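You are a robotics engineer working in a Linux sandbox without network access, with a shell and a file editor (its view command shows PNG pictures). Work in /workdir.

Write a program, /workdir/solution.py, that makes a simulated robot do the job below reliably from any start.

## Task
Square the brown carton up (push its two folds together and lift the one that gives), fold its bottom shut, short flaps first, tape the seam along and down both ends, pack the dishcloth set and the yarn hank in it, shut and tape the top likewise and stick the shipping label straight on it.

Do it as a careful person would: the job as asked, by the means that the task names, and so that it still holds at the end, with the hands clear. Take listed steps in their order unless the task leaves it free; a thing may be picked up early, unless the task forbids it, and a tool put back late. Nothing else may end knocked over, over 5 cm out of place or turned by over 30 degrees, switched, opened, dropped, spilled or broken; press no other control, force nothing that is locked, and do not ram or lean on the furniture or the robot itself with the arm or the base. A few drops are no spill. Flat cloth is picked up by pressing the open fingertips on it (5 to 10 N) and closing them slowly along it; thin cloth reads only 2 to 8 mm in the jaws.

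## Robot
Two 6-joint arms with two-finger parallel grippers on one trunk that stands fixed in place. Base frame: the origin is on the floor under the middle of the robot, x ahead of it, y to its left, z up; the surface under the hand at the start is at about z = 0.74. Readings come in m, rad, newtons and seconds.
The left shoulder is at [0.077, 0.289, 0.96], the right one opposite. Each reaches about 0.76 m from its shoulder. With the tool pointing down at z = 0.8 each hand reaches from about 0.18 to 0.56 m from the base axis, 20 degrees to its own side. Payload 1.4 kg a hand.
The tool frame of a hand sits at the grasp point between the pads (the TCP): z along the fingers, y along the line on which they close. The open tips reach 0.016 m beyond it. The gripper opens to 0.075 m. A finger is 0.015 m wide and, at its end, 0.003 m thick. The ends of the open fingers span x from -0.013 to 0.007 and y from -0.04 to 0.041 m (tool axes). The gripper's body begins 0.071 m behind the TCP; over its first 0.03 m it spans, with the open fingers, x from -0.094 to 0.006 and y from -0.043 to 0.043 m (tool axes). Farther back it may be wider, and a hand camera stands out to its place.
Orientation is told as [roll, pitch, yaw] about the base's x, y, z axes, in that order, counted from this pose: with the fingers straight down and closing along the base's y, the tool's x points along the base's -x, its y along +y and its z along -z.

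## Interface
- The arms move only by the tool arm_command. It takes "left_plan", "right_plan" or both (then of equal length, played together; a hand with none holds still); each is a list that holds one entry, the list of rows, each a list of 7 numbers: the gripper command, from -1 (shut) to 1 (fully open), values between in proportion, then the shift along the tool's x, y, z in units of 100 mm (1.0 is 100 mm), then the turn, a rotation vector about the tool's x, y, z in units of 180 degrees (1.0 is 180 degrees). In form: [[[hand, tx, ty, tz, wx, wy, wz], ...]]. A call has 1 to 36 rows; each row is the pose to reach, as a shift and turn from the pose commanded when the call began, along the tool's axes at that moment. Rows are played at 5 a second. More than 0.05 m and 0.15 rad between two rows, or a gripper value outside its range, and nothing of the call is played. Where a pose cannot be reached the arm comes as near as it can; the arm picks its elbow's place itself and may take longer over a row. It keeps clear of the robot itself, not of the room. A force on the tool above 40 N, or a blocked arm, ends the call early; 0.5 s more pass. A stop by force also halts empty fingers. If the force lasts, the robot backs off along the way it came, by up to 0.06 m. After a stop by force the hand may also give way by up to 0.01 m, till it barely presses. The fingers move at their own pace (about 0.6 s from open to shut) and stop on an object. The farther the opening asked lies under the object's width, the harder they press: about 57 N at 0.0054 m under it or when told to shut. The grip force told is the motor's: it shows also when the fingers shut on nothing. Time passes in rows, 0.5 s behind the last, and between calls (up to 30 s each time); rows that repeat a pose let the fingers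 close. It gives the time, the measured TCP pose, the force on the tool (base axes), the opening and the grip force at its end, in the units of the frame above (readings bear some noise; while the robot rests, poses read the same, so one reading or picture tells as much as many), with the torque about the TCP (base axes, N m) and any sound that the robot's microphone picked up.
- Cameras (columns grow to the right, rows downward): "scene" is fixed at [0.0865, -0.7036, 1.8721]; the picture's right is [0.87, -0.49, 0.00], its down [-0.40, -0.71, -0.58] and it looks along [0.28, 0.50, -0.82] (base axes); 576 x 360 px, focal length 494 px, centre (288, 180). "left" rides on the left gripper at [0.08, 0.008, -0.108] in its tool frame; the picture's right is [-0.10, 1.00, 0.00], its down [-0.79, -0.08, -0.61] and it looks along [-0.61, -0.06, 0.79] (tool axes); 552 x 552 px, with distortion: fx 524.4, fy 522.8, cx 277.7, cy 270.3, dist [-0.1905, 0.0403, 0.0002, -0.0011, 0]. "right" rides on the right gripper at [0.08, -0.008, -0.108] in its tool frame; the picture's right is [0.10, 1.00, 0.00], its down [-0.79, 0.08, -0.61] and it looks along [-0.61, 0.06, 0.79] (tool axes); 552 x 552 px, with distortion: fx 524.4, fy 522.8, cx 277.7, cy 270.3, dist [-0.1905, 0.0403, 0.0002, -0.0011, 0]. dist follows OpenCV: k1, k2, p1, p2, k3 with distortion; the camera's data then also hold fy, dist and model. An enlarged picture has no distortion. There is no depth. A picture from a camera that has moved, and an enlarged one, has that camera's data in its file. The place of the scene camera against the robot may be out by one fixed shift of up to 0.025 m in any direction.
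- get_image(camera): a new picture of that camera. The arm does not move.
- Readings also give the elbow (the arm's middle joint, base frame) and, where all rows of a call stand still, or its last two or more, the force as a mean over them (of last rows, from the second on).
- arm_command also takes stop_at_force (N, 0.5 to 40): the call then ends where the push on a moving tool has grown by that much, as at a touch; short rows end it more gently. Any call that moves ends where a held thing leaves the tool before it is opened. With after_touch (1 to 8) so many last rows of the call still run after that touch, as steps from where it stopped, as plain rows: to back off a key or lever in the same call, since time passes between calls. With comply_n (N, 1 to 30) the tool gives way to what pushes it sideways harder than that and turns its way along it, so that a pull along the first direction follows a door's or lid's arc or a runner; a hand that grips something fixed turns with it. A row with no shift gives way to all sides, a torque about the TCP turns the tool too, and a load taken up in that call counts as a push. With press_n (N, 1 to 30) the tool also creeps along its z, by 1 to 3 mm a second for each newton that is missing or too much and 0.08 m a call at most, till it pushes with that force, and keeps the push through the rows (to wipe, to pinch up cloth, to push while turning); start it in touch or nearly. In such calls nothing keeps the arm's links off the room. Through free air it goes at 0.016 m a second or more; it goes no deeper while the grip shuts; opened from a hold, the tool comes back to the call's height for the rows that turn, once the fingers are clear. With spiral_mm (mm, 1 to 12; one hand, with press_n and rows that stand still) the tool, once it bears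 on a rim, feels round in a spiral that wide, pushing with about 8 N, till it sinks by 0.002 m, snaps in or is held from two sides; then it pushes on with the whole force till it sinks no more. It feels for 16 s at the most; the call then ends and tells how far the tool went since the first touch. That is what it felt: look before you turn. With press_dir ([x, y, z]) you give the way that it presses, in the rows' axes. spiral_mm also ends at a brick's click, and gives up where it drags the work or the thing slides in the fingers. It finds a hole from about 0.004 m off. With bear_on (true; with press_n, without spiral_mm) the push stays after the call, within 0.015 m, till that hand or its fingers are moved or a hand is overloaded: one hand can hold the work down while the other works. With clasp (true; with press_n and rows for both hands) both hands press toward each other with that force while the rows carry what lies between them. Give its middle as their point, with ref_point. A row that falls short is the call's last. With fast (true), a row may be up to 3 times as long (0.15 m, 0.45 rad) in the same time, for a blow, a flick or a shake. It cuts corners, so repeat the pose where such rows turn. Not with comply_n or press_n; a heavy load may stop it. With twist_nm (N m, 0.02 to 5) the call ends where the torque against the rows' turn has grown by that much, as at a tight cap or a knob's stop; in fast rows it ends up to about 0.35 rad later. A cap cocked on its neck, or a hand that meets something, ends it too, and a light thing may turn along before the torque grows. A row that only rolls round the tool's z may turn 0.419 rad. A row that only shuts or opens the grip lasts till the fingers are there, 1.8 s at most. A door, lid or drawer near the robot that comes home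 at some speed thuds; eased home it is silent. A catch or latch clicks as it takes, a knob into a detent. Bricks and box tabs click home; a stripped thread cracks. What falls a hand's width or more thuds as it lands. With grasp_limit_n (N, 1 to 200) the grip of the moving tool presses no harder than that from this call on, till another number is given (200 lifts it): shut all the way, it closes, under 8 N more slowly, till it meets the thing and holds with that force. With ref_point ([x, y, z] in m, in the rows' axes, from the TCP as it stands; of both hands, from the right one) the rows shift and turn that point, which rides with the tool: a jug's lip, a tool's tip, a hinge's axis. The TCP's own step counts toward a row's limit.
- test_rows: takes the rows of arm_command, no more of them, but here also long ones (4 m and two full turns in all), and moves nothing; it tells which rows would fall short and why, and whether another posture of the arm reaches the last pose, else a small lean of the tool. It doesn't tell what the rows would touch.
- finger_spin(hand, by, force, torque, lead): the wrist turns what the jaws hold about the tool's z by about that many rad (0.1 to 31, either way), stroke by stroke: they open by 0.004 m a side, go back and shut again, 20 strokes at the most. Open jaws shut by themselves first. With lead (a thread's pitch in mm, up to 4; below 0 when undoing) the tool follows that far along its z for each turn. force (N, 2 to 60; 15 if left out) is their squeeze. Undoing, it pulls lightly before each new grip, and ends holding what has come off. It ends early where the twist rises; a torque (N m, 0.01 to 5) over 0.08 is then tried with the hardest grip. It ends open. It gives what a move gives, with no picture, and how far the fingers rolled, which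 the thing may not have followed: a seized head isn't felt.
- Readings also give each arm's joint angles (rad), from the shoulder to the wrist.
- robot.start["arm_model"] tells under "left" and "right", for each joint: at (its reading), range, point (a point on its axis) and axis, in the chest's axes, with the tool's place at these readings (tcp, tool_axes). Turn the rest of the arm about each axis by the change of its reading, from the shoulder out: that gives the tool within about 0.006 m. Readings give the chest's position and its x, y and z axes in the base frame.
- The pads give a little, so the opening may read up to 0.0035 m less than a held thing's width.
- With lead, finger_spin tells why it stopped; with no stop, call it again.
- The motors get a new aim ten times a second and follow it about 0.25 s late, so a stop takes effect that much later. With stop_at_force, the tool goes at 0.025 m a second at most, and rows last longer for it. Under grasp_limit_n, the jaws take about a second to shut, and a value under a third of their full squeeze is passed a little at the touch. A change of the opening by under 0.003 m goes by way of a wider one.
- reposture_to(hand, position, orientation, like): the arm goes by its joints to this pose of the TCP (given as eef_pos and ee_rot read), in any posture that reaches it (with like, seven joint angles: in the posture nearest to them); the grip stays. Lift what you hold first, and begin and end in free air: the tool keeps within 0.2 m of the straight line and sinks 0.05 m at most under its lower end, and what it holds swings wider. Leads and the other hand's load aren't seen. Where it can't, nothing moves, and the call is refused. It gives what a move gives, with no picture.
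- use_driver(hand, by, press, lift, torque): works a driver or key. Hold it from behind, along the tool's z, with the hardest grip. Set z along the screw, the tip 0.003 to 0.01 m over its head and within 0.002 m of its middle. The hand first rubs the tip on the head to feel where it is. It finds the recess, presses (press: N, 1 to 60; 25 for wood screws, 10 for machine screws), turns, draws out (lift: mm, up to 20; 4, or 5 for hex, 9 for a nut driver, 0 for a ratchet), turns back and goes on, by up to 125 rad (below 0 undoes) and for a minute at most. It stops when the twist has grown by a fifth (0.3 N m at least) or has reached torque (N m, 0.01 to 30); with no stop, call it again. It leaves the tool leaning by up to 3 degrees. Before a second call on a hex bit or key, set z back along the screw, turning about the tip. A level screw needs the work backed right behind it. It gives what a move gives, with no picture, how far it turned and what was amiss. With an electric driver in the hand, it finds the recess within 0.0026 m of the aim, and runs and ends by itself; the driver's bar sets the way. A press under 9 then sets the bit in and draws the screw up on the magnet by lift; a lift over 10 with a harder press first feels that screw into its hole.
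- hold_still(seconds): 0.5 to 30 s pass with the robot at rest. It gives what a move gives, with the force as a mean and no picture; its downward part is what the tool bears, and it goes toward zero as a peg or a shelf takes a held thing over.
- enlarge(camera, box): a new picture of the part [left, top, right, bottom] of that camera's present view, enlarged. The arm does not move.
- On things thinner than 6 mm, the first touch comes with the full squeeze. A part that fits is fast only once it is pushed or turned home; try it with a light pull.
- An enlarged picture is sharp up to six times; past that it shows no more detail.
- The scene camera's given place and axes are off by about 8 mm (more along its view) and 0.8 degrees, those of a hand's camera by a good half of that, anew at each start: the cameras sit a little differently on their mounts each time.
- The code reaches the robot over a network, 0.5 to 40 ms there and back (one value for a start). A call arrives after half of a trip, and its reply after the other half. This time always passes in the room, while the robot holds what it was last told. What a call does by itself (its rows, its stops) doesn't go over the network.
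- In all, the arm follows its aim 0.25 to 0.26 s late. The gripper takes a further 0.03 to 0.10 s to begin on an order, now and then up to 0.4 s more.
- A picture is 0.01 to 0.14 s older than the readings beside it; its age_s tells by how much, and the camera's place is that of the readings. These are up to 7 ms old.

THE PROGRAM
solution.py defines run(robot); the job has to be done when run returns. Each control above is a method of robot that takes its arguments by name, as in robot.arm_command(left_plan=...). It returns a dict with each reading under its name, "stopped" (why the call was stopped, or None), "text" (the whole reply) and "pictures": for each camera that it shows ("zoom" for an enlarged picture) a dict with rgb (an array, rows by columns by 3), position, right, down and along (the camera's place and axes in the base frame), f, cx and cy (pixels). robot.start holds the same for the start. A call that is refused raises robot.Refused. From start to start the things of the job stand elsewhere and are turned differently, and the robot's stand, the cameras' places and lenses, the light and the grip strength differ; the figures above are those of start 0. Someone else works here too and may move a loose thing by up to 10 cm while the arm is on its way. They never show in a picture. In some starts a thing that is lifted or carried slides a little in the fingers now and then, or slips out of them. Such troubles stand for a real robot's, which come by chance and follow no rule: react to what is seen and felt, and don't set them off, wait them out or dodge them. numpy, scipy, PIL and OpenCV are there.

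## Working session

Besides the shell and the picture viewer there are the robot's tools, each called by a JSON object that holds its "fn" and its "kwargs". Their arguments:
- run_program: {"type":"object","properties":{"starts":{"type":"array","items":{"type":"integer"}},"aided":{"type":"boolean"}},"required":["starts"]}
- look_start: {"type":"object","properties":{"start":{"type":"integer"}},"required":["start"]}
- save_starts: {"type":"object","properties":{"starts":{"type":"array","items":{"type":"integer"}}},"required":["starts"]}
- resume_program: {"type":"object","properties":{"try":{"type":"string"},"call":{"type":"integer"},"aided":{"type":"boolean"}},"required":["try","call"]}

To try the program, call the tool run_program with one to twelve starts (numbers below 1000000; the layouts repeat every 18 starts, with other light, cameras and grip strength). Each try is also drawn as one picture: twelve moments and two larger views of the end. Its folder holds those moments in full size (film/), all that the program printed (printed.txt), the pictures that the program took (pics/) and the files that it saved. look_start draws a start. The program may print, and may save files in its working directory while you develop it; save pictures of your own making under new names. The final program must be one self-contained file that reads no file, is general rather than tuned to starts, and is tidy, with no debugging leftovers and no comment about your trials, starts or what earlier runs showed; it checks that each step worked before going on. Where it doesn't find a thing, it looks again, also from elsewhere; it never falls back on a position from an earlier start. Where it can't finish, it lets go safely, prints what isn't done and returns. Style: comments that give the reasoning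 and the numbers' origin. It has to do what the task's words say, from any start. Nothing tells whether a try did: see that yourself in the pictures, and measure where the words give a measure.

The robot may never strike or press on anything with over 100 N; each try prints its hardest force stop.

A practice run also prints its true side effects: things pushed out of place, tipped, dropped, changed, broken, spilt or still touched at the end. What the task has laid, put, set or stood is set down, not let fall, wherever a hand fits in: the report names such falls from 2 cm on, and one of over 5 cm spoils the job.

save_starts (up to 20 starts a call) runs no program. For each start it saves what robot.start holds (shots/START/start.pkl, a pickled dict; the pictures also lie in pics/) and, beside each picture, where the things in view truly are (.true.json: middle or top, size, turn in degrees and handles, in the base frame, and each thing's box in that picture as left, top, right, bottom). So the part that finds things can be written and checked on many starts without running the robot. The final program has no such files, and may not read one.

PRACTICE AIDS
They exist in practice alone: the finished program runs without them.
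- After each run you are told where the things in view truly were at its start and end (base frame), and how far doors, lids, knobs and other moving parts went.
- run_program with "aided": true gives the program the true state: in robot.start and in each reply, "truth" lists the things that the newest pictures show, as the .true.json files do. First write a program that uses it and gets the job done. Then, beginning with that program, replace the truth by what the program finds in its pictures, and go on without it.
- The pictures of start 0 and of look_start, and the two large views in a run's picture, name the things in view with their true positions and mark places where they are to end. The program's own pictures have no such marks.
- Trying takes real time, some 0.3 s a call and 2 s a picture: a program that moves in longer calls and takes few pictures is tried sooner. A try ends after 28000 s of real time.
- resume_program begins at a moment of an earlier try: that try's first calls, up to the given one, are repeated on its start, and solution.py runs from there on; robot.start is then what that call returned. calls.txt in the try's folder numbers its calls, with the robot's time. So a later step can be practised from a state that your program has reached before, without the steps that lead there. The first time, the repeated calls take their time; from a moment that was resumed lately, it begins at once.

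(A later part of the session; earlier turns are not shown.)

```bash
cd /workdir && cat src/2_arms.py
```

```text
# -------------------------------------------------------------------- motion

ROWS_PER_SECOND, ROWS_PER_CALL = 5, 36
ROW_SHIFT, ROW_TURN = 0.047, 0.14  # just inside what one row may do
AIR = 0.03  # kept round a travelling arm: it covers sag and cut corners


@dataclass
class Load:
    """What a hand holds, in the tool's axes."""
    balls: tuple = ()
    weight: float = 0.0
    middle: tuple = (0.0, 0.0, 0.0)
    contact: tuple = (0.0, 0.0, 0.0)  # where the hand's push acts


class Arms:
    """Moves the arms. They are soft, so a push is had by commanding each
    joint as far beyond its aim as the torque for that push deflects it."""

    def __init__(self, robot):
        self.robot, self.reply = robot, robot.start
        self.zero = {hand: np.zeros(6) for hand in SIDE}  # joints at reading 0
        self.shift = dict.fromkeys(SIDE, at())  # of the mounts, from the model's
        self.sense = {hand: np.zeros(6) for hand in SIDE}  # their last way
        self.torque = {hand: np.zeros(6) for hand in SIDE}
        self.push = {hand: np.zeros(3) for hand in SIDE}
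        self.aim = {hand: self.pose(hand) for hand in SIDE}
        self.sent = {hand: self.reading(hand) for hand in SIDE}
        self.home = {hand: self.joints(hand) for hand in SIDE}
        self.unsure = set(SIDE)  # hands whose commanded pose is only guessed
        self.jaws = {hand: WIDE for hand in SIDE}
        self.load = {hand: Load() for hand in SIDE}
        self.heard = ""
        self.chance = np.random.default_rng(0)
        # The obstacles by name. The robot's own are the beam under the arms
        # (as far out as test_rows keeps the hands), its mast and the mounts.
        self.room = {
            "table": [Block(at(), (-1, -2, 0), (2, 2, TABLE))],
            "robot": [Block(at(), (-0.3, -0.5, 0), (0.145, 0.5, 0.9)),
                      Block(at(), (-0.3, -0.1, 0), (0.03, 0.1, 2))]
            + [Block(at(*mount(hand)), (-0.05, -0.05, -0.1), (0.05, 0.05, 0.0))
               for hand in SIDE]}

    # ---- readings

    def reading(self, hand):
        roll, pitch, yaw = np.degrees(self.reply[hand + "_ee_rot"])
        return (at(*self.reply[hand + "_eef_pos"])
                @ rz(yaw) @ ry(pitch) @ rx(roll) @ DOWN)

    def unread(self, hand, joints):
        """How far the joints truly are beyond their readings."""
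        sag = np.r_[0, SAG * np.sin(np.cumsum(joints[1:4])), 0, 0]
        return (self.zero[hand] + sag - FLEX * self.torque[hand]
                - PLAY * self.sense[hand])

    def corrected(self, hand, reading):
        joints = joints_of(hand, reading)[0]
        return self.shift[hand] @ tool_of(hand, joints + self.unread(hand, joints))

    def pose(self, hand):
        return self.corrected(hand, self.reading(hand))

    def solve(self, hand, poses):
        """As joints_of, for the arm as it has been calibrated."""
        return joints_of(hand, inverse(self.shift[hand]) @ poses, self.zero[hand])

    def adjust(self, hand, zero, shift):
        joints = self.solve(hand, self.aim[hand])[0]
        self.zero[hand] = self.zero[hand] + zero
        self.shift[hand] = self.shift[hand] @ shift
        self.aim[hand] = self.shift[hand] @ tool_of(hand, joints + zero)

    def tips(self, hand, frame=at()):
        """Where the fingers' ends are, in a frame."""
        return apply(inverse(frame) @ self.pose(hand), TIP)

    def opening(self, hand):
        return self.reply[hand + "_gripper_width"]

    def joints(self, hand):
        return joints_of(hand, self.aim[hand])[0]

    # ---- straight moves

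    def move(self, paths=None, push=None, jaws=None, speed=0.12, dwell=0.0):
        """Take hands along poses (as many for one as for the other) while
        their pushes change to the given ones. A hand that moves and is given
        no push ends with none."""
        paths, push, jaws = dict(paths or {}), dict(push or {}), jaws or {}
        self.jaws.update(jaws)
        for hand in {*push, *jaws} - set(paths):
            paths[hand] = self.aim[hand]
            push.setdefault(hand, self.push[hand])
        count = max(np.size(path) // 16 for path in paths.values())
        stops = {hand: zip(np.broadcast_to(path, (count, 4, 4)).copy(),
                           np.zeros((count, 3)) + push.get(hand, 0.0))
                 for hand, path in paths.items()}
        rows = [{hand: (self.aim[hand], self.push[hand]) for hand in paths}]
        for _ in range(count):
            goal = {hand: next(stops[hand]) for hand in paths}
            rows += self._subdivide(rows[-1], goal, speed)
        rows += rows[-1:] * round(dwell * ROWS_PER_SECOND)
        commands = [{hand: self.sent[hand] for hand in paths}]
        for row in rows[1:]:
            last = commands[-1]
            goal = {hand: self._command(hand, *row[hand]) for hand in paths}
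            steps = 1 + int(max(
                max(apart(last[h], goal[h]) / ROW_SHIFT,
                    length(turn_between(last[h], goal[h])) / ROW_TURN)
                for h in paths))
            commands += [{h: blend(last[h], goal[h], (i + 1) / steps)
                          for h in paths} for i in range(steps)]
        for first in range(1, len(commands), ROWS_PER_CALL):
            self._play(commands[first:first + ROWS_PER_CALL])

    def lower(self, hand, depth):
        """Go down, by a depth at most, till something holds the hand up."""
        for _ in range(round(depth / 0.008)):
            self.move({hand: at(z=-0.008) @ self.aim[hand]})
            if self.pose(hand)[2, 3] > self.aim[hand][2, 3] + 0.005:
                return True
        return False

    def shut(self, hand, force):
        """Shut a hand on something, pressing no harder than a force."""
        self.jaws[hand] = 0
        self._play([{hand: self.sent[hand]}] * 7, grasp_limit_n=force)

    @staticmethod
    def _subdivide(start, goal, speed):
        """Rows that keep to the speed, to 0.12 rad and to 3 N a row."""
        ends = {hand: start[hand] + goal[hand] for hand in goal}
        steps = 1 + int(max(
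            max(apart(a, b) * ROWS_PER_SECOND / speed,
                length(turn_between(a, b)) / 0.12, length(g - f) / 3)
            for a, f, b, g in ends.values()))
        return [{hand: (blend(a, b, share), f + share * (g - f))
                 for hand, (a, f, b, g) in ends.items()}
                for share in np.arange(1, steps + 1) / steps]

    def _command(self, hand, pose, push):
        """The pose to command so that the hand gets to `pose` and pushes."""
        (before, joints), load = self.solve(hand, [self.aim[hand], pose])[0], self.load[hand]
        moved = (joints - before) / TRAIL
        self.sense[hand] = np.clip(self.sense[hand] + 1.5 * moved, -1, 1)
        self.aim[hand], self.push[hand] = pose, push
        self.torque[hand] = (torques(hand, joints, load.contact, push)
                             + torques(hand, joints, load.middle, (0, 0, load.weight)))
        joints = (joints - self.unread(hand, joints) + TRAIL * self.sense[hand]
                  + self.torque[hand] / STIFFNESS)
        return tool_of(hand, np.clip(joints, LOWEST + 0.003, HIGHEST - 0.003))

    def _play(self, commands, **options):
        plans = {}
        for hand in commands[0]:
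            start, grip = self.sent[hand], 2 * self.jaws[hand] / WIDE - 1
            plans[hand + "_plan"] = [[
                np.r_[grip, 10 * (inverse(start) @ row[hand])[:3, 3],
                      turn_between(start, row[hand]) / np.pi].tolist()
                for row in commands]]
        self.reply = self.robot.arm_command(**plans, **options)
        self.sent.update(commands[-1])
        self.heard += str(self.reply.get("heard", ""))
        for hand in commands[0]:
            short = f"{hand} hand out of reach" in self.reply["text"]
            if short or self.reply["stopped"]:
                self.unsure.add(hand)
            if self.reply["stopped"]:
                self.aim[hand], self.sent[hand] = self.pose(hand), self.reading(hand)
                self.push[hand] = np.zeros(3)
        if self.reply["stopped"]:
            raise Setback(self.reply["stopped"])

    def _anchor(self, hand):
        """Rows count from the commanded pose, which no reading tells. Only
        reposture_to sets it outright, so it is sent where the hand is."""
        pose, reading = self.pose(hand), self.reading(hand)
        try:
            self.reply = self.robot.reposture_to(
                hand=hand, position=list(self.reply[hand + "_eef_pos"]),
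                orientation=list(self.reply[hand + "_ee_rot"]),
                like=list(self.reply[hand + "_joint angles"]))
        except self.robot.Refused:
            return
        self.aim[hand], self.sent[hand] = pose, reading
        self.unsure.discard(hand)

    # ---- keeping clear

    def bulk(self, hand, joints=None, opening=None):
        """The balls of an arm and its load, for one posture or many."""
        frames = links(hand, self.joints(hand) if joints is None else joints)
        held = [*hand_balls(self.jaws[hand] if opening is None else opening),
                *self.load[hand].balls]
        parts = UPPER_ARM_BALLS, FOREARM_BALLS, WRIST_BALLS, held
        return np.concatenate(list(map(place_balls, frames, parts)), -2)

    def gaps(self, hand, joints, opening=None, touching=()):
        """The air between an arm and each obstacle, the other arm included,
        save for those that it is meant to touch."""
        balls = self.bulk(hand, joints, opening)
        gaps = [block.gap(balls) for name, blocks in self.room.items()
                if name not in touching for block in blocks]
        if "arm" not in touching:
            other = RIGHT if hand == LEFT else LEFT
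            gaps.append(gap_between(balls, self.bulk(other)))
        return np.stack(gaps, -1)

    def ease(self, hand, poses, opening=None, touching=()):
        """How easily an arm takes all of these poses: 1 with 0.3 rad in every
        joint and 0.03 m of air to spare, below 0 if it cannot take them."""
        joints = joints_of(hand, poses)[0]
        ease = min(self.solve(hand, poses)[1].min() / 0.3, 1)
        if ease < -1:
            return ease - 10
        return min(ease, self.gaps(hand, joints, opening, touching).min() / AIR)

    def choose(self, hand, options, poses_of, opening=None, touching=(),
               cost=lambda *option: 0.0):
        """The option (a tuple) whose poses come easiest, less their cost."""
        def merit(option):
            poses = poses_of(*option)
            return self.ease(hand, poses, opening, touching) - cost(*option)
        return max(options, key=merit)

    def travel(self, hand, pose, opening=None):
        """Go to a pose through free air, by the joints and round obstacles."""
        if hand in self.unsure:
            self._anchor(hand)
        opening = self.jaws[hand] if opening is None else opening
        goal = np.clip(joints_of(hand, pose)[0], LOWEST, HIGHEST)
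        route = self._route(hand, goal, max(opening, self.jaws[hand]))
        self.move({hand: tool_of(hand, route)}, jaws={hand: opening}, speed=0.22)

    def _route(self, hand, goal, opening):
        """The straight way if it is clear; else a detour, found by moving two
        waypoints about at random and keeping what improves it."""
        start = self.joints(hand)
        air = np.minimum(self.gaps(hand, np.array([start, goal]), opening), AIR)
        stride = np.array([0.08, 0.08, 0.08, 0.11, 0.11, 0.11])  # rad a row

        def rate(waypoints):
            stops = [start, *waypoints, goal]
            route = np.vstack([
                np.linspace(a, b, 2 + int(length((b - a) / stride)))[1:]
                for a, b in zip(stops, stops[1:])])
            # Where it is tight at an end, the air asked for grows from there.
            grown = 0.004 * np.arange(len(route))[:, None]
            asked = np.minimum(air[0] + grown, air[1] + grown[::-1])
            lack = np.minimum(asked, AIR) - self.gaps(hand, route, opening)
            lack = max(lack.max() - 0.002, 0)
            way = length(np.diff(stops, axis=0) / stride).sum()
            return 5000 * lack + way, lack, route

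        _, lack, route = rate([])
        if not lack:
            return route
        waypoints = np.linspace(start, goal, 4)[1:3]
        best, chance = rate(waypoints), self.chance
        for count in range(600):
            if count > 150 and not best[1]:
                break
            change = chance.normal(size=(chance.integers(1, 3), 6))
            change *= chance.choice([0.1, 0.3, 0.6]) * (chance.random(6) < 0.6)
            trial = np.clip(waypoints + change, ROAM_LOW, ROAM_HIGH)
            rated = rate(trial)
            if rated[0] < best[0]:
                best, waypoints = rated, trial
        return best[2]


# Detours stay in front of the robot, the only part of the room that is seen.
ROAM_LOW = np.array([-1.3, -0.6, 0.5, -1.45, 0.15, -2.0])
ROAM_HIGH = np.array([1.3, 1.4, 2.8, 1.45, 3.0, 2.0])
```

```bash
cd /workdir && cat src/3_things.py src/4_sight.py
```

```text
# ---------------------------------------------------------------- the things

# The carton, as measured. Its frame lies on the table under the middle of its
# walls, with y along its length and pointing to the left.
LONG, BROAD, FLAP = 0.22, 0.15, 0.075
END = 0.1135  # from the middle to an end wall's outer face
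HINGE = 0.0765  # from the middle to a long flap's hinge
DEEP = 0.101  # a long wall, from hinge to hinge
TUBE = DEEP / 2 + FLAP  # half of the carton with all of its flaps straight
TOP_UP, BOTTOM_UP = 0.103, 0.178  # the height of the face that is being shut
TAPE = 0.024  # half of the tape's width


def tube(angle):
    """The carton on its side, its end walls at an angle to the table: 0 is
    flat, 90 square. Like every shape here, a list of convex parts."""
    lower = corners((-TUBE, TUBE), (-END + 0.001, END - 0.001), (0.002,))
    rise = BROAD * apply(rx(-angle), (0, -1, 0)) + (0, 0, 0.004)
    walls = [(0, 1, 2, 3), (4, 5, 6, 7), (0, 2, 4, 6), (1, 3, 5, 7)]
    return list(np.vstack([lower, lower + rise])[np.array(walls)])


def lying_shut():
    """The square carton on its side, with its far flaps shut."""
    parts = [np.minimum(wall, (DEEP / 2 + 0.003, 1, 1)) for wall in tube(90)]
    return parts + [corners((DEEP / 2,), (-END, END), (0, 2 * HINGE))]


def standing(height, short=0.0, near=0.0, far=0.0):
    """The standing carton with its upper flaps folded in by these angles."""
    parts = []
    for way, angle in ((-1, near), (1, far)):
        parts += [
            corners((way * (HINGE + 0.001),), (-END, END), (0, height)),
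            corners((-HINGE, HINGE), (way * END,), (0, height)),
            apply(at(way * HINGE, 0, height) @ ry(-way * angle),
                  corners((0,), (-LONG / 2, LONG / 2), (0, FLAP))),
            apply(at(0, way * END, height - 0.004) @ rx(way * short),
                  corners((-BROAD / 2, BROAD / 2), (0,), (0, FLAP)))]
    return parts


def drum(x, y, radius, heights):
    angles = np.linspace(0, 2 * np.pi, 20, endpoint=False)
    return np.array([(x + radius * np.cos(a), y + radius * np.sin(a), z)
                     for a in angles for z in heights])


@dataclass
class Thing:
    """Something that lies on the table, in a frame on the table."""
    hand: str  # the hand on whose side it is kept
    blocks: tuple  # boxes round it, each as two corners
    looks: tuple  # (colour, shape) pairs; the first one places it exactly
    symmetry: int = 360  # the turn after which it looks the same


FLAT, CLOTHS, YARN = "carton", "dishcloth set", "yarn hank"
GUN, LABEL = "tape gun", "label"
# The gun lies on its side plate; its x runs from the handle's middle to the nose.
ROLLER, ROLLER_RADIUS = (0.235, -0.0335, 0.029), 0.012
ROLL, ROLL_RADIUS = (0.13, 0.0255, 0.029), 0.054
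# The label's half sizes and height. Its x runs from its free edge into the
# feeder, whose dark top shows on its other three sides.
LABEL_LONG, LABEL_BROAD, LABEL_HIGH = 0.057, 0.038, 0.075
FLAT_HIGH = 0.0125  # the flat carton's upper face
FOLD = -LONG / 2 - BROAD - 0.004  # the flat carton's right fold

THINGS = {
    FLAT: Thing(
        LEFT, [((-TUBE, FOLD, 0), (TUBE, END, FLAT_HIGH))],
        [("board", [np.vstack(tube(2))])]),
    CLOTHS: Thing(
        LEFT, [((-0.095, -0.0275, 0), (0.095, 0.0275, 0.05))],
        [("mint", [corners((-0.095, 0.095), (-0.0275, 0.0275), (0.05,))]),
         ("wheels", [corners((0.012, 0.068), (-0.014, 0.014), (0.05,))])]),
    YARN: Thing(
        LEFT, [((-0.094, -0.026, 0), (0.094, 0.026, 0.052))],
        [("purple", [apply(at(z=0.026) @ ry(90), drum(0, 0, 0.022, ends))
                     for ends in ((-0.085, -0.022), (0.022, 0.085))])], 180),
    GUN: Thing(
        RIGHT, [((-0.06, -0.012, 0), (0.06, 0.012, 0.045)),
                ((0.06, -0.046, 0), (0.247, 0.08, 0.058))],
        [("red", [corners((-0.06, 0.06), (-0.011, 0.011), (0.015, 0.043))]),
         ("red", [drum(*ROLL[:2], 0.036, (0.055,))])]),
    LABEL: Thing(
        RIGHT, [((-0.036, -0.061, 0), (0.086, 0.061, LABEL_HIGH)),
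                ((-LABEL_LONG, -LABEL_BROAD, 0.07), (0, LABEL_BROAD, LABEL_HIGH))],
        [("white", [corners((-LABEL_LONG, LABEL_LONG),
                            (-LABEL_BROAD, LABEL_BROAD), (LABEL_HIGH,))]),
         ("black", [corners(xs, ys, (LABEL_HIGH,)) for xs, ys in (
             ((-0.025, 0.08), (0.043, 0.056)), ((-0.025, 0.08), (-0.056, -0.043)),
             ((0.062, 0.08), (-0.05, 0.05)))])]),
}


# --------------------------------------------------------------------- sight

def above(values, level, blur=0.03):
    """0 well below a level, 1 well above it."""
    return np.clip(0.5 + (values - level) / (2 * blur), 0, 1)


def disc(radius):
    size = 2 * max(int(round(radius)), 1) + 1
    return cv2.getStructuringElement(cv2.MORPH_ELLIPSE, (size, size))


def paint(size, outlines):
    """A mask of the convex hulls of these sets of pixel positions."""
    mask = np.zeros(size, np.uint8)
    for pixels in outlines:
        hull = cv2.convexHull(np.int32(16 * np.clip(pixels, -9999, 9999)))
        cv2.fillConvexPoly(mask, hull, 1, shift=4)
    return mask


def given_pose(picture):
    """The camera's frame (right, down, along) as the picture's data tell it."""
    axes = np.transpose([picture[key] for key in ("right", "down", "along")])
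    return nudged(picture["position"], Rotation.from_matrix(axes).as_rotvec())


class View:
    """One picture. Colours are logarithms of channel ratios, counted from
    the green table's: that takes out the exposure and the colour cast."""

    def __init__(self, picture, pose, tint):
        rgb = picture["rgb"]
        self.size = rgb.shape[:2]
        self.pose, self.origin, self.axes = pose, pose[:3, 3], pose[:3, :3].T
        self.focal = picture["f"]
        self.centre = np.array([picture["cx"], picture["cy"]])
        if "dist" in picture:
            lens = np.diag([self.focal, picture["fy"], 1.0])
            lens[:2, 2] = self.centre
            rgb = cv2.undistort(rgb, lens, np.array(picture["dist"], float))
        rgb = cv2.GaussianBlur(rgb.astype(np.float32), (0, 0), 1)
        r, g, b = np.moveaxis(np.log(rgb + 4), -1, 0)
        tones = np.stack([r - g, g - b, g], -1)
        green = (r - g < 0.05) & (abs(2 * g - r - b - 0.25) < 0.11) & (g > 4.2)
        enough = tint is None or green.mean() > 0.08
        self.tint = np.median(tones[green], 0) if enough else tint
        self.red, self.yellow, self.light = np.moveaxis(tones - self.tint, -1, 0)
        self.open = np.ones(self.size, np.float32)  # 0 where something hides it

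    def pixels(self, points):
        local = (points - self.origin) @ self.axes.T
        depth = np.maximum(local[..., 2:], 0.02)
        return self.centre + self.focal * local[..., :2] / depth

    def scale(self, point):
        """Pixels to the metre at a point."""
        return self.focal / max((point - self.origin) @ self.axes[2], 0.02)

    def hide(self, balls):
        for ball in balls:
            place = np.clip(self.pixels(ball[:3]), -9999, 9999)
            radius = (ball[3] + 0.012) * self.scale(ball[:3])
            cv2.circle(self.open, tuple(map(int, place)), int(radius), 0, -1)

    def colour(self, name):
        """How much each pixel has of a colour. Each level lies half way
        between that colour and its nearest neighbour in the scene."""
        red, yellow, light = self.red, self.yellow, self.light
        green = yellow - red  # shade and the light's warmth leave this alone
        grey = above(-green, 0.08) * above(-red, -0.24) * above(yellow, -0.42)
        if name == "table":
            return above(-abs(green), -0.1) * above(-red, -0.15) * above(light, -1.2)
        if name == "board":
            return (above(red + yellow, 0.32, 0.06) * above(red, 0.15)
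                    * above(green, -0.3))
        if name == "tape":
            return above(red, 0.25) * above(yellow - 0.6 * red, 0.27)
        if name == "red":
            return above(-green, 0.5, 0.1) * above(red + yellow, 0.25)
        if name == "purple":
            return above(-yellow, 0.36, 0.06) * above(red, 0.16)
        if name == "black":
            return grey * above(-light, 0.05, 0.1)
        if name == "white":
            found = grey * above(light, 0.0, 0.1)
        else:  # the lime and blue wheels on the dishcloth box
            found = np.maximum(above(green, 0.22) * above(-red, -0.05),
                               above(-red, 0.12) * above(-yellow, 0.2)) * above(light, -1.1, 0.1)
        if name == "mint":  # that box: a bluer green than the table, or glaring
            mint = (above(-yellow, 0.04, 0.02) * above(-red, -0.04, 0.02)
                    * above(green, -0.2) * above(light, -0.5, 0.1))
            found = np.max([found, mint, above(light + self.tint[2], 5.52, 0.01)], 0)
        # Print is closed over: its strokes and gaps are under 12 mm wide.
        depth = (TABLE - self.origin[2]) / min(self.axes[2, 2], -0.5)
        return cv2.morphologyEx(found, cv2.MORPH_CLOSE,
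                                disc(min(0.006 * self.focal / depth, 14)))

    def sample(self, image, points, unseen=0.0):
        """An image's values where a grid of points is seen."""
        pixels = np.float32(self.pixels(points))
        values, seen = (cv2.remap(np.asarray(layer, np.float32), pixels, None,
                                  cv2.INTER_LINEAR) for layer in (image, self.open))
        return values * seen + unseen * (1 - seen)

    def marks(self, sheet):
        """The printed marks on a sheet (a frame's y-z plane): where their rays
        meet it, and what they look like. The sheet is first mapped flat at
        1 mm a pixel, so that they look alike from everywhere."""
        ys, zs = np.arange(-0.28, 0.28, 0.001), np.arange(-0.03, 0.35, 0.001)
        grid = apply(sheet, corners((0,), ys, zs)).reshape(len(ys), len(zs), 3)
        flat = np.uint8(np.clip(160 + 110 * self.sample(self.light, grid), 0, 255))
        found, looks = cv2.SIFT_create(1500).detectAndCompute(flat, None)
        places = [(0, ys[0] + mark.pt[1] / 1000, zs[0] + mark.pt[0] / 1000)
                  for mark in found]
        return np.reshape(places, (-1, 3)), looks if found else np.zeros((0, 128), np.float32)

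    def outline(self, frame, shape):
        return paint(self.size, [self.pixels(apply(frame, p)) for p in shape])

    def judge(self, frame, shape, image):
        """The share of a shape that can be seen, and the share of that which
        has the colour."""
        points = np.vstack([(2 * a + b) / 3 for part in shape for a in part for b in part])
        seen = self.outline(frame, shape) * self.open
        return (self.sample(self.open, apply(frame, [points])).mean(),
                (seen * image).sum() / max(seen.sum(), 1))

    def overlap(self, frame, shape, image):
        """Intersection over union of a shape and the patches of a colour that
        it touches."""
        inside = self.outline(frame, shape) > 0
        _, labels = cv2.connectedComponents(np.uint8(image > 0.5))
        patches = np.isin(labels, labels[inside]) & (labels > 0)
        counted = (self.open > 0) & (patches | (self.light > -0.9))
        both, either = inside & patches & counted, (inside | patches) & counted
        return both.sum() / max(either.sum(), 1)

    def fit(self, frame, shape_of, image, angles=(), stride=0.01):
        """Shift and turn a frame on the table, and change the shape's angles,
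        till the shape covers the most of a colour and the least else. Nearly
        black pixels (fingers, deep shade) count neither way."""
        worth = (image - (1 - image) * above(self.light, -0.9, 0.2)) * self.open
        worth = np.float32(worth).ravel()

        def unpack(x):
            moved = frame @ at(*x[:2] * stride) @ rz(400 * stride * x[2])
            return moved, np.add(angles, 10 * x[3:])

        def cost(x):
            moved, bent = unpack(x)
            return -worth @ self.outline(moved, shape_of(*bent)).ravel()

        x = np.zeros(3 + len(angles))
        for size in (1.5, -1.0, 0.4):
            simplex = x + size * np.eye(len(x) + 1, len(x))
            x = minimize(cost, x, method="Nelder-Mead", options={
                "initial_simplex": simplex, "xatol": 0.03, "fatol": 1e9}).x
        return unpack(x)

    def search(self, thing, middle, reach):
        """The best place for a thing within a reach of a point: its colours
        are mapped as from above, and its plan is tried at every turn."""
        cell = 0.004
        half = int(length(np.array(thing.blocks)[..., :2]).max() / cell) + 5
        steps = cell * np.arange(-half - int(reach / cell), half + int(reach / cell) + 1)
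        maps = []
        for name, shape in thing.looks:
            height = TABLE + np.vstack(shape)[:, 2].mean()
            grid = np.stack(np.broadcast_arrays(
                middle[0] + steps, middle[1] + steps[:, None], height), -1)
            maps.append(self.sample(self.colour(name), grid, unseen=0.2))
        best = -np.inf, None
        for yaw in range(0, thing.symmetry, 8):
            score = 0
            for plan, (_, shape) in zip(maps, thing.looks):
                inner = paint((2 * half + 1,) * 2, [
                    half + apply(rz(yaw), part)[:, :2] / cell for part in shape])
                rim = cv2.dilate(inner, disc(5)) - cv2.dilate(inner, disc(1))
                stencil = np.float32(inner / inner.sum() - 0.6 * rim / rim.sum())
                score = score + cv2.matchTemplate(plan, stencil, cv2.TM_CCORR)
            _, top, _, (i, j) = cv2.minMaxLoc(score)
            if top > best[0]:
                best = top, on_table(middle[0] + steps[i + half],
                                     middle[1] + steps[j + half], yaw)
        return best[1]

    def snap(self, frame, top):
        """Bring a box onto the long edges in its picture. Its top is lighter
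        than all round it; a side that faces the camera also shows a lower edge."""
        x, y, z = top.max(0)
        edge = corners(np.linspace(-x, x, 30), (y,), (z,))

        def step(frame, edge):
            points = apply(frame, [edge - (0, 0.002, 0), edge + (0, 0.002, 0)])
            inner, outer = self.sample(self.light, points, unseen=-9)
            return (inner - outer)[np.minimum(inner, outer) > -1.2]

        def contrast(frame):
            total = 0
            for half in (frame, frame @ rz(180)):
                total += np.clip(step(half, edge), -0.1, 0.2).sum()
                if apply(inverse(half), self.origin)[1] > 2 * y:
                    total += np.minimum(abs(step(half, edge * (1, 1, 0))), 0.1).sum()
            return total

        shifts = sorted(np.arange(-0.03, 0.03, 0.0015), key=abs)
        return max((frame @ at(y=shift) @ rz(turn)
                    for shift, turn in product(shifts, range(-10, 11))), key=contrast)

    def find(self, name, middle, reach):
        """A thing's frame, or None if it does not show near a point."""
        thing = THINGS[name]
        colour, shape = thing.looks[0]
        frame = self.search(thing, middle, reach)
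        if name == CLOTHS:  # its colour is too near the table's to place it by
            frame = self.snap(frame, shape[0])
        else:
            frame, _ = self.fit(frame, lambda: shape, self.colour(colour), stride=0.005)
        if name == FLAT:
            frame = self._by_slots(frame)
        seen, match = np.transpose([self.judge(frame, shape, self.colour(colour))
                                    for colour, shape in thing.looks])
        right = seen[0] > 0.3 and match[0] > 0.5 and all(match[seen > 0.3] > 0.2)
        return frame if right else None

    def _by_slots(self, frame):
        """The flat carton's outline fits both ways round. The dark slots
        between its flaps tell which: they are nearer to the left fold."""
        def darkest(frame):
            xs = np.r_[-0.115:-0.06:12j, 0.06:0.115:12j]
            ys = LONG / 2 - BROAD + np.linspace(-0.015, 0.015, 21)
            points = apply(frame, corners(xs, ys, (0.012,))).reshape(24, 21, 3)
            light = self.sample(self.light, points)
            return np.mean(light.min(1) - np.median(light, 1))
        return min(frame, frame @ at(y=-BROAD) @ rz(180), key=darkest)
```

```bash
cd /workdir && cat src/5_bench.py src/6_handling.py
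```

```text
# ------------------------------------------------------ what is on the table

def same_marks(places, looks, other_places, other_looks):
    """Which marks of one picture show in another, and their places there."""
    if min(len(places), len(other_places)) > 20:
        pairs = np.array([(best.queryIdx, best.trainIdx) for best, second
                          in cv2.BFMatcher().knnMatch(looks, other_looks, 2)
                          if best.distance < 0.75 * second.distance])
        if len(pairs) > 20:
            marks, found = pairs[:, 0], other_places[pairs[:, 1]]
            agree = cv2.findHomography(places[marks, 1:], found[:, 1:], cv2.RANSAC,
                                       0.0015)[1].ravel() > 0
            if agree.sum() > 20:
                return marks[agree], found[agree]
    return (), ()


def calibration(sights, touches, mounts, home):
    """The joints' zeros, the arms' shifts and the cameras' nudges with which
    the rays meet best and the fingertips touch the flat carton at its height.
    A sight is a camera, its pose as believed, the numbers of the marks seen,
    and the rays toward them in its axes; the first is the scene camera's.
    In their posture at the start (home), the hands are within 5 mm or so."""
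    cameras, poses, marks, rays = zip(*sights)
    shot = np.repeat(np.arange(len(sights)), list(map(len, marks)))
    cameras, poses = np.array(cameras), np.array(poses)
    marks, rays = np.concatenate(marks), np.vstack(rays)
    shared = np.bincount(marks)[marks] > 3
    shot, rays = shot[shared], (rays / length(rays)[:, None])[shared, :, None]
    marks = np.unique(marks[shared], return_inverse=True)[1]
    by_mark = np.eye(marks.max() + 1)[marks].T
    joints = {hand: joints_of(hand, poses[cameras == hand] @ inverse(mounts[hand]))[0]
              for hand in SIDE}

    touches = {hand: joints_of(hand, touches[hand])[0] for hand in SIDE}

    def unpack(x):
        """The unknowns count in their usual sizes (m and rad). The last ones
        are what is left unexplained in the joints at each picture."""
        x = x.reshape(-1, 6)
        zero = x[:2] * (0.015, 0.015, 0.015, 0.04, 0.04, 0.02)
        shift = [at(*0.02 * three) for three in x[2].reshape(2, 3)]
        askew = [nudged(*six.reshape(2, 3) * [[size], [0.012]])
                 for six, size in zip(x[3:6], (0.004, 0.004, 0.02))]
        return [dict(zip((*SIDE, "scene"), part)) for part in (zero, shift, askew)], 0.0015 * x[5:]

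    def misses(x):
        (zero, shift, askew), jitter = unpack(x)
        true, gaps = poses @ askew["scene"], []
        for hand in SIDE:
            tools = tool_of(hand, joints[hand] + zero[hand] + jitter[cameras == hand])
            true[cameras == hand] = shift[hand] @ tools @ mounts[hand] @ askew[hand]
            touch, start = shift[hand] @ tool_of(hand, [touches[hand], home[hand]] + zero[hand])
            gaps += [apply(touch, TIP)[2] - TABLE - FLAT_HIGH,
                     *(start - tool_of(hand, home[hand]))[:3, 3] / 5]
        ways, origins = true[shot, :3, :3] @ rays, true[shot, :3, 3:]
        across = np.eye(3) - ways * ways.transpose(0, 2, 1)
        meetings = np.linalg.solve(np.tensordot(by_mark, across, 1),
                                   np.tensordot(by_mark, across @ origins, 1))
        toward = meetings[marks] - origins
        angles = across @ toward / (ways * toward).sum(1, keepdims=True)
        return np.r_[1000 * angles.ravel(), 1000 * np.array(gaps), x]  # mrad and mm

    start = np.zeros(6 * (5 + len(sights)))
    return unpack(least_squares(misses, start, max_nfev=5, x_scale=20).x)[0]


class Bench:
    """Finds the things, and keeps the arms' list of obstacles up to date."""

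    def __init__(self, robot, arms):
        self.robot, self.arms = robot, arms
        given = {camera: given_pose(picture)
                 for camera, picture in robot.start["pictures"].items()}
        self.mounts = {hand: inverse(arms.reading(hand)) @ given[hand] for hand in SIDE}
        self.mounts["scene"] = given["scene"]
        self.askew = dict.fromkeys(self.mounts, at())  # cameras on their mounts
        self.scene = View(robot.start["pictures"]["scene"], given["scene"], None)
        self.tint = dict.fromkeys(self.mounts, self.scene.tint)
        self.place = {}
        self.bare = self.near_edge = None
        self._wall_in(-0.6, 0.56)

    def _wall_in(self, right, left):
        """Beyond the table that has been seen there may be a wall."""
        self.arms.room["walls"] = [Block(at(), (-1, left, 0), (2, 2, 2)),
                                   Block(at(), (-1, -2, 0), (2, right, 2))]

    def note(self, name, frame):
        self.place[name] = frame
        self.arms.room[name] = [Block(frame, *box) for box in THINGS[name].blocks]

    # ---- pictures

    def _view(self, camera, picture):
        carrier, mounted = given_pose(picture), self.mounts[camera]
        if camera in SIDE:
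            tool = self.arms.corrected(camera, carrier @ inverse(mounted))
            pose = tool @ mounted @ self.askew[camera]
        else:
            pose = mounted @ self.askew[camera] @ inverse(mounted) @ carrier
        view = View(picture, pose, self.tint[camera])
        self.tint[camera] = view.tint
        return view

    def look(self, camera):
        picture = self.robot.get_image(camera=camera)["pictures"][camera]
        return self._view(camera, picture)

    def zoom(self, point, span, past=SIDE):
        """The scene camera's picture of a span round a point, with the arms
        that it looks past marked as hiding what is behind them."""
        rows, columns = self.scene.size
        full = np.array([columns, rows]) / 2
        half = full * min(span * self.scene.scale(point) / rows, 1)
        middle = np.clip(self.scene.pixels(point), half, 2 * full - half)
        box = np.r_[middle - half, middle + half].astype(int).tolist()
        picture = self.robot.enlarge(camera="scene", box=box)["pictures"]["zoom"]
        view = self._view("scene", picture)
        for hand in past:
            view.hide(self.arms.bulk(hand))
        return view

    def hidden(self, balls, points):
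        """The share of some points that balls hide from the scene camera."""
        rays = points - self.scene.origin
        rays /= length(rays)[:, None]
        centres = balls[:, :3] - self.scene.origin
        beside = length(centres)[:, None] ** 2 - (centres @ rays.T) ** 2
        return (beside < (balls[:, 3:] + 0.015) ** 2).any(0).mean()

    def stand_back(self, points, hands=SIDE):
        """Draw in those arms that hide any of these points."""
        arms = self.arms
        for hand in hands:
            now = arms.joints(hand)

            def cost(joints):
                tight = arms.gaps(hand, joints).min() < AIR / 2
                return (self.hidden(arms.bulk(hand, joints), points) + tight
                        + 0.005 * length(joints - now))

            drawn_in = [np.array([swing, *bent, np.pi / 2, now[5]])
                        for swing in np.arange(-1.2, 0.7, 0.3)
                        for bent in ((0.0, 1.5, 1.3), (-0.45, 1.8, 1.4))]
            best = min([now] + drawn_in, key=cost)
            if best is not now:
                arms.travel(hand, tool_of(hand, best))

    def peer(self, hand, point):
        """A hand's picture of a point, as nearly from above as it can get."""
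        def pose(lean, spin, distance):
            tool = tool_at(*point, heading=bearing(hand, point), lean=lean,
                           spin=spin)
            # The camera is at (0.08, 0, -0.108) and looks along (-0.61, 0, 0.79).
            return tool @ at(0.61 * distance - 0.08, 0, 0.108 - 0.79 * distance)
        options = product((0, 15, 30, 45), (0, 45, -45), (0.3, 0.35, 0.4))
        best = self.arms.choose(hand, options, pose, WIDE,
                                cost=lambda lean, spin, far: abs(spin) / 400 - far)
        self.arms.travel(hand, pose(*best), WIDE)
        return self.look(hand)

    # ---- finding

    def locate(self, name, hands=SIDE):
        """Find a thing anywhere on the table: with the scene camera if it
        shows there, else with the camera of the hand on its side."""
        side = SIDE[THINGS[name].hand]
        middle = np.array([0.45, 0.0 if name == FLAT else 0.3 * side, TABLE])
        self.stand_back(middle + corners(np.r_[-0.3:0.3:7j], np.r_[-0.3:0.3:7j], (0,)),
                        hands)
        frame = self.zoom(middle, 0.8).find(name, middle, 0.4)
        if frame is not None and name != FLAT:
            frame = self.zoom(frame[:3, 3], 0.35).find(name, frame[:3, 3], 0.1)
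        spots = list(middle + corners((-0.1, 0.1), side * np.r_[0, 0.15, -0.2], (0,)))
        while frame is None and spots:
            spot = spots.pop(0)
            frame = self.peer(THINGS[name].hand, spot).find(name, spot, 0.2)
        if frame is None:
            raise Setback(f"the {name} was not found")
        self.note(name, frame)

    @property
    def carton(self):
        return self.place[FLAT]

    def note_carton(self, frame, shape):
        points = np.vstack(shape)
        self.place[FLAT] = frame
        self.arms.room[FLAT] = [Block(frame, points.min(0), points.max(0))]

    def carton_view(self, hands=SIDE):
        """The scene camera's picture of the carton, past arms drawn in."""
        block = self.arms.room[FLAT][0]
        points = apply(block.frame, corners(*np.linspace(block.low, block.high, 4).T))
        self.stand_back(points, hands)
        return self.zoom(points.mean(0), 0.5)

    def fit_carton(self, view, shape_of, angles=()):
        """How well a shape can be laid on the carton's picture, with the frame
        and the shape's angles that do it."""
        board, fits = view.colour("board"), []
        # The later guesses are for a carton that has been moved.
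        for x, y in ((0, 0), (0.07, 0), (-0.07, 0), (0, 0.07), (0, -0.07)):
            frame, bent = view.fit(self.carton @ at(x, y), shape_of, board, angles)
            fits.append((view.overlap(frame, shape_of(*bent), board), frame, bent))
            if fits[-1][0] > 0.85:
                break
        best = max(fits, key=lambda fit: fit[0]); dbg('carton', xy(best[1]), best[2], 'iou %.3f' % best[0], true()); snap('carton', view, (best[1], shape_of(*best[2])))  # dev
        return max(fits, key=lambda fit: fit[0])

    def see_carton(self, shape_of, angles=(), hands=SIDE):
        """Measure where the carton is; returns its shape's angles."""
        overlap, frame, bent = self.fit_carton(self.carton_view(hands), shape_of, angles)
        if overlap < 0.75:
            raise Setback("the carton does not look as it should")
        self.note_carton(frame, shape_of(*bent))
        return bent

    def survey(self):
        """Find everything roughly, calibrate, and find everything exactly."""
        self.arms.room["not yet seen"] = [Block(at(), (-1, -2, 0), (2, 2, TABLE + LABEL_HIGH))]
        self.locate(FLAT)
        self._map_table()
        self._calibrate()
        for name in THINGS:
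            self.locate(name)
        self._map_table()
        del self.arms.room["not yet seen"]

    # ---- calibration

    def _viewpoints(self, hand, point, count=10):
        """Postures, as unlike as can be, in which a hand's camera faces a point."""
        arms = self.arms
        joints = arms.chance.uniform(ROAM_LOW, ROAM_HIGH, (60000, 6))
        cameras = tool_of(hand, joints) @ self.mounts[hand]
        rays = point - cameras[:, :3, 3]
        far = length(rays)
        joints = joints[((rays * cameras[:, :3, 2]).sum(1) > 0.96 * far) & (far < 0.55)
                        & (rays[:, 0] > 0.7 * far) & (cameras[:, 2, 3] < TABLE + 0.35)]
        joints = joints[arms.gaps(hand, joints, WIDE).min(1) > 0.045]
        chosen = [arms.joints(hand)]
        for _ in range(count):
            unlike = length((joints[:, None] - chosen) / joints.std(0)).min(1)
            chosen.append(joints[unlike.argmax()])
        return tool_of(hand, np.array(sorted(chosen[1:], key=lambda q: q[5])))

    def _touch(self, hand):
        """A hand's pose with its fingertips on the flat carton's upper wall."""
        def poses(y, lean):
            point = apply(self.carton, (0, y, FLAT_HIGH))
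            pose = tips_at(*point, heading=bearing(hand, point), lean=lean)
            return [pose, at(z=0.1) @ pose, at(z=-0.04) @ pose]

        arms, options = self.arms, product((-0.08, -0.14, -0.2), range(5, 50, 5))
        pose = poses(*arms.choose(hand, options, poses, 0, (FLAT, "table", "not yet seen"),
                                  lambda y, lean: lean / 100))[0]
        arms.travel(hand, at(z=0.1) @ pose, 0)
        arms.move({hand: at(z=0.025) @ pose})
        if not arms.lower(hand, 0.07):
            raise Setback("the fingers did not meet the flat carton")
        touch = arms.pose(hand)
        arms.move({hand: at(z=0.1) @ pose})
        return touch

    def _calibrate(self):
        """Each joint reads up to 4 degrees wrong and each camera sits askew,
        which adds up to 0.03 m at the fingers. So all cameras look at the
        leaflet's print, and those errors are chosen so that the rays toward
        each printed mark meet."""
        arms, sheet = self.arms, self.arms.room["leaflet"][0].frame
        middle = apply(sheet, (0, 0, 0.14))
        self.stand_back(apply(sheet, corners((0,), np.r_[-0.2:0.2:5j], np.r_[0:0.3:4j])))
        quarters = apply(sheet, corners((0,), (-0.1, 0.1), (0.07, 0.21)))
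        places, looks = map(np.vstack, zip(*[self.zoom(quarter, 0.22).marks(sheet)
                                             for quarter in quarters]))
        sights = [("scene", self.scene.pose, np.arange(len(places)), places)]
        touches = {}
        for hand in SIDE:
            parked = arms.aim[hand]
            for pose in self._viewpoints(hand, middle):
                arms.travel(hand, pose, WIDE)
                arms.move({hand: pose})  # lets the arm come to rest
                view = self.look(hand)
                sights.append((hand, view.pose, *same_marks(places, looks, *view.marks(sheet))))
            touches[hand] = self._touch(hand)
            arms.travel(hand, parked, WIDE)
        pickle.dump((sights, sheet, self.mounts, touches, arms.home), open('cal.pkl', 'wb')); dbg('marks', [len(s[2]) for s in sights])  # dev
        sights = [(camera, pose, marks, apply(inverse(pose) @ sheet, places))
                  for camera, pose, marks, places in sights if len(marks)]
        if any(sum(sight[0] == hand for sight in sights) < 6 for hand in SIDE):
            raise Setback("the hands' cameras did not see the leaflet")
        zero, shift, askew = calibration(
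            sights, touches, {hand: self.mounts[hand] @ self.askew[hand] for hand in SIDE},
            arms.home)
        for hand in SIDE:
            arms.adjust(hand, zero[hand], shift[hand])
        self.askew = {camera: self.askew[camera] @ askew[camera] for camera in askew}
        dbg('cal', *[(1000 * z).round() for z in zero.values()], *[(1000 * a[:3, 3]).round() for a in (*shift.values(), *askew.values())])  # dev

    # ---- the table

    def _map_table(self):
        """Find the bare table, its edges, and the leaflet that leans back
        from behind the carton."""
        self.stand_back(corners(np.r_[0.15:0.75:7j], np.r_[-0.5:0.6:12j], (TABLE,)))
        view = self.scene = self.look("scene")
        table = view.colour("table")
        for name, frame in self.place.items():
            boxes = [corners(*zip(np.subtract(low, 0.012), np.add(high, 0.012)))
                     for low, high in THINGS[name].blocks]
            table = np.maximum(table, view.outline(frame, boxes))
        xs, ys = np.arange(0.1, 1.0, 0.01), np.arange(-0.9, 0.9, 0.01)
        grid = corners(xs, ys, (TABLE,)).reshape(len(xs), len(ys), 3)
        bare = np.uint8(view.sample(table, grid) > 0.5)
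        for way in (cv2.MORPH_CLOSE, cv2.MORPH_OPEN):
            bare = cv2.morphologyEx(bare, way, disc(2))
        self.bare = grid[bare > 0]
        self.near_edge = np.percentile(xs[bare.argmax(0)][bare.any(0)], 30)
        self._wall_in(min(self.bare[:, 1].min(), -0.72), max(self.bare[:, 1].max(), 0.56))
        x, y, _ = apply(self.place[FLAT], (0, -BROAD / 2, 0))
        behind = abs(ys - y) < 0.13
        foot = xs[((bare == 0) & (xs > x)[:, None]).argmax(0)][behind]
        slope = np.clip(np.median(foot[10:] - foot[:-10]) / 0.1, -0.4, 0.4)
        x = np.median(foot - slope * (ys[behind] - y))
        leaflet = on_table(x, y, -np.degrees(np.arctan(slope))) @ ry(29)
        self.arms.room["leaflet"] = [Block(leaflet, (0, -0.26, 0), (0.2, 0.26, 0.31))]
        dbg('edge', self.near_edge, 'leaflet', xy(leaflet), 'walls', self.bare[:, 1].min(), self.bare[:, 1].max())  # dev


# ----------------------------------------------------- taking and setting down

@dataclass
class Grasp:
    """The ways to take a thing."""
    holds: list  # (cost, the tool's pose in the thing's frame)
    hover: float  # from this much higher the fingers clear it and can see it
    opening: float
    width: tuple  # what the jaws may read when they have it
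    force: float


def item_hold(flip=0, tilt=0, roll=0, height=0.03):
    return rz(flip) @ at(z=height) @ rx(roll) @ ry(tilt) @ DOWN


def raised(pose, height):
    return at(z=height) @ pose


class Handling:
    """Picks things up and puts them down."""

    def __init__(self, arms, bench):
        self.arms, self.bench = arms, bench

    def _best_hold(self, name, grasp):
        def poses(cost, hold):
            pose = self.bench.place[name] @ hold
            return [pose, raised(pose, grasp.hover)]
        return self.arms.choose(THINGS[name].hand, grasp.holds, poses, grasp.opening,
                                (name, "table"), lambda cost, hold: cost)[1]

    def within_reach(self, name, grasp):
        pose = self.bench.place[name] @ self._best_hold(name, grasp)
        return self.arms.solve(THINGS[name].hand, [pose, raised(pose, grasp.hover)])[1].min() > 0.04

    def line_up(self, name, grasp):
        """Hover over a thing till the hand's camera sees it where the hand
        expects it, since it may have been moved meanwhile. Returns the hold."""
        arms, bench, thing = self.arms, self.bench, THINGS[name]
        for _ in range(6):
            frame, hold = bench.place[name], self._best_hold(name, grasp)
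            arms.travel(thing.hand, raised(frame @ hold, grasp.hover), grasp.opening)
            seen = bench.look(thing.hand).find(name, frame[:3, 3], 0.12)
            if seen is None:
                bench.locate(name, [thing.hand])
                continue
            turn = wrap(yaw_of(seen) - yaw_of(frame), thing.symmetry)
            bench.note(name, on_table(*seen[:2, 3], yaw_of(frame) + turn))
            if apart(seen, frame) < 0.02 and abs(turn) < 8:
                return hold
        raise Setback(f"the hand did not get over the {name}")

    def take(self, name, grasp):
        """Shut the fingers on a thing; returns the hold."""
        arms, hand = self.arms, THINGS[name].hand
        for _ in range(3):
            hold = self.line_up(name, grasp)
            pose = self.bench.place[name] @ hold
            arms.move({hand: [raised(pose, grasp.hover), pose]}, speed=0.07, dwell=0.2)
            if apart(arms.pose(hand), pose) < 0.012:
                arms.shut(hand, grasp.force)
                dbg('take', name, arms.opening(hand), (arms.pose(hand) - pose)[:3, 3], xy(self.bench.place[name]), true(name))  # dev
                if grasp.width[0] < arms.opening(hand) < grasp.width[1]:
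                    del arms.room[name]
                    return hold
                arms.move(jaws={hand: grasp.opening}, dwell=0.4)
            arms.move({hand: raised(pose, grasp.hover)})
        raise Setback(f"the fingers did not get hold of the {name}")

    def take_item(self, name, grasp):
        hold = self.take(name, grasp)
        balls = [(x, 0, 0.026, 0.032) for x in (-0.075, -0.035, 0.035, 0.075)]
        self.arms.load[LEFT] = Load(place_balls(inverse(hold), balls), 1.0)
        self.arms.move({LEFT: raised(self.arms.aim[LEFT], grasp.hover)})
        return hold

    def release(self, hand, opening):
        self.arms.load[hand] = Load()
        self.arms.move(push={hand: 0.0}, jaws={hand: opening}, dwell=0.6)

    def shift_item(self, name, needed):
        """Set an item down on the nearest bare place that is out of some
        blocks and where an upright hand can take it again."""
        arms, bench = self.arms, self.bench
        hold = self.take_item(name, ANY_GRASP)
        old, bare = bench.place[name], cKDTree(bench.bare)
        plan = corners(np.r_[-0.1:0.1:5j], (-0.035, 0.035), (0,))
        blocks = needed + [b for other in (*THINGS, "leaflet", "walls")
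                           for b in arms.room.get(other, ())]

        def crowding(frame):
            points = apply(frame, plan)
            air = min(block.distance(points).min() for block in blocks)
            off_table = max(bare.query(points)[0].max() - 0.008, 0)
            return 40 * (max(0.03 - air, 0) + off_table) + apart(frame, old)

        def poses(frame):
            return [raised(frame @ h, z) for h in (hold, item_hold(flip))
                    for z in (0, ANY_GRASP.hover)]

        flip = 0 if hold[0, 0] < 0 else 180
        frames = [on_table(x, y, yaw + flip) for x, y, yaw in product(
            np.arange(0.22, 0.56, 0.03), np.arange(0.1, 0.65, 0.03), range(-90, 91, 30))]
        frames = [f for f in frames if arms.solve(LEFT, poses(f))[1].min() > 0.1]
        options = [(f,) for f in sorted(frames or [old], key=crowding)[:60]]
        frame, = arms.choose(LEFT, options, poses, WIDE, ("table",), crowding)
        dbg('shift', name, xy(old), xy(frame), crowding(frame))  # dev
        arms.travel(LEFT, raised(frame @ hold, ANY_GRASP.hover))
        arms.move({LEFT: frame @ hold}, push={LEFT: (0, 0, -2)}, speed=0.06)
        self.release(LEFT, WIDE)
        arms.move({LEFT: raised(frame @ hold, ANY_GRASP.hover)})
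        bench.note(name, frame)


ITEM_GRIP = 12  # the full grip would crush the dishcloth box
# The items are 0.052 and 0.055 m wide; the pads take up to 0.0035 m off that.
# A hand that is to go into the carton holds them upright and high.
UPRIGHT_GRASP = Grasp([(0, item_hold(flip, height=0.034)) for flip in (0, 180)],
                      0.06, WIDE, (0.03, 0.062), ITEM_GRIP)
ANY_GRASP = Grasp([(abs(tilt) / 100 + abs(roll) / 50, item_hold(flip, tilt, roll))
                   for flip, tilt, roll in product(
                       (0, 180), (0, -15, -30), (0, -12, 12, -24, 24, -36, 36))],
                  0.065, WIDE, (0.03, 0.066), ITEM_GRIP)
```

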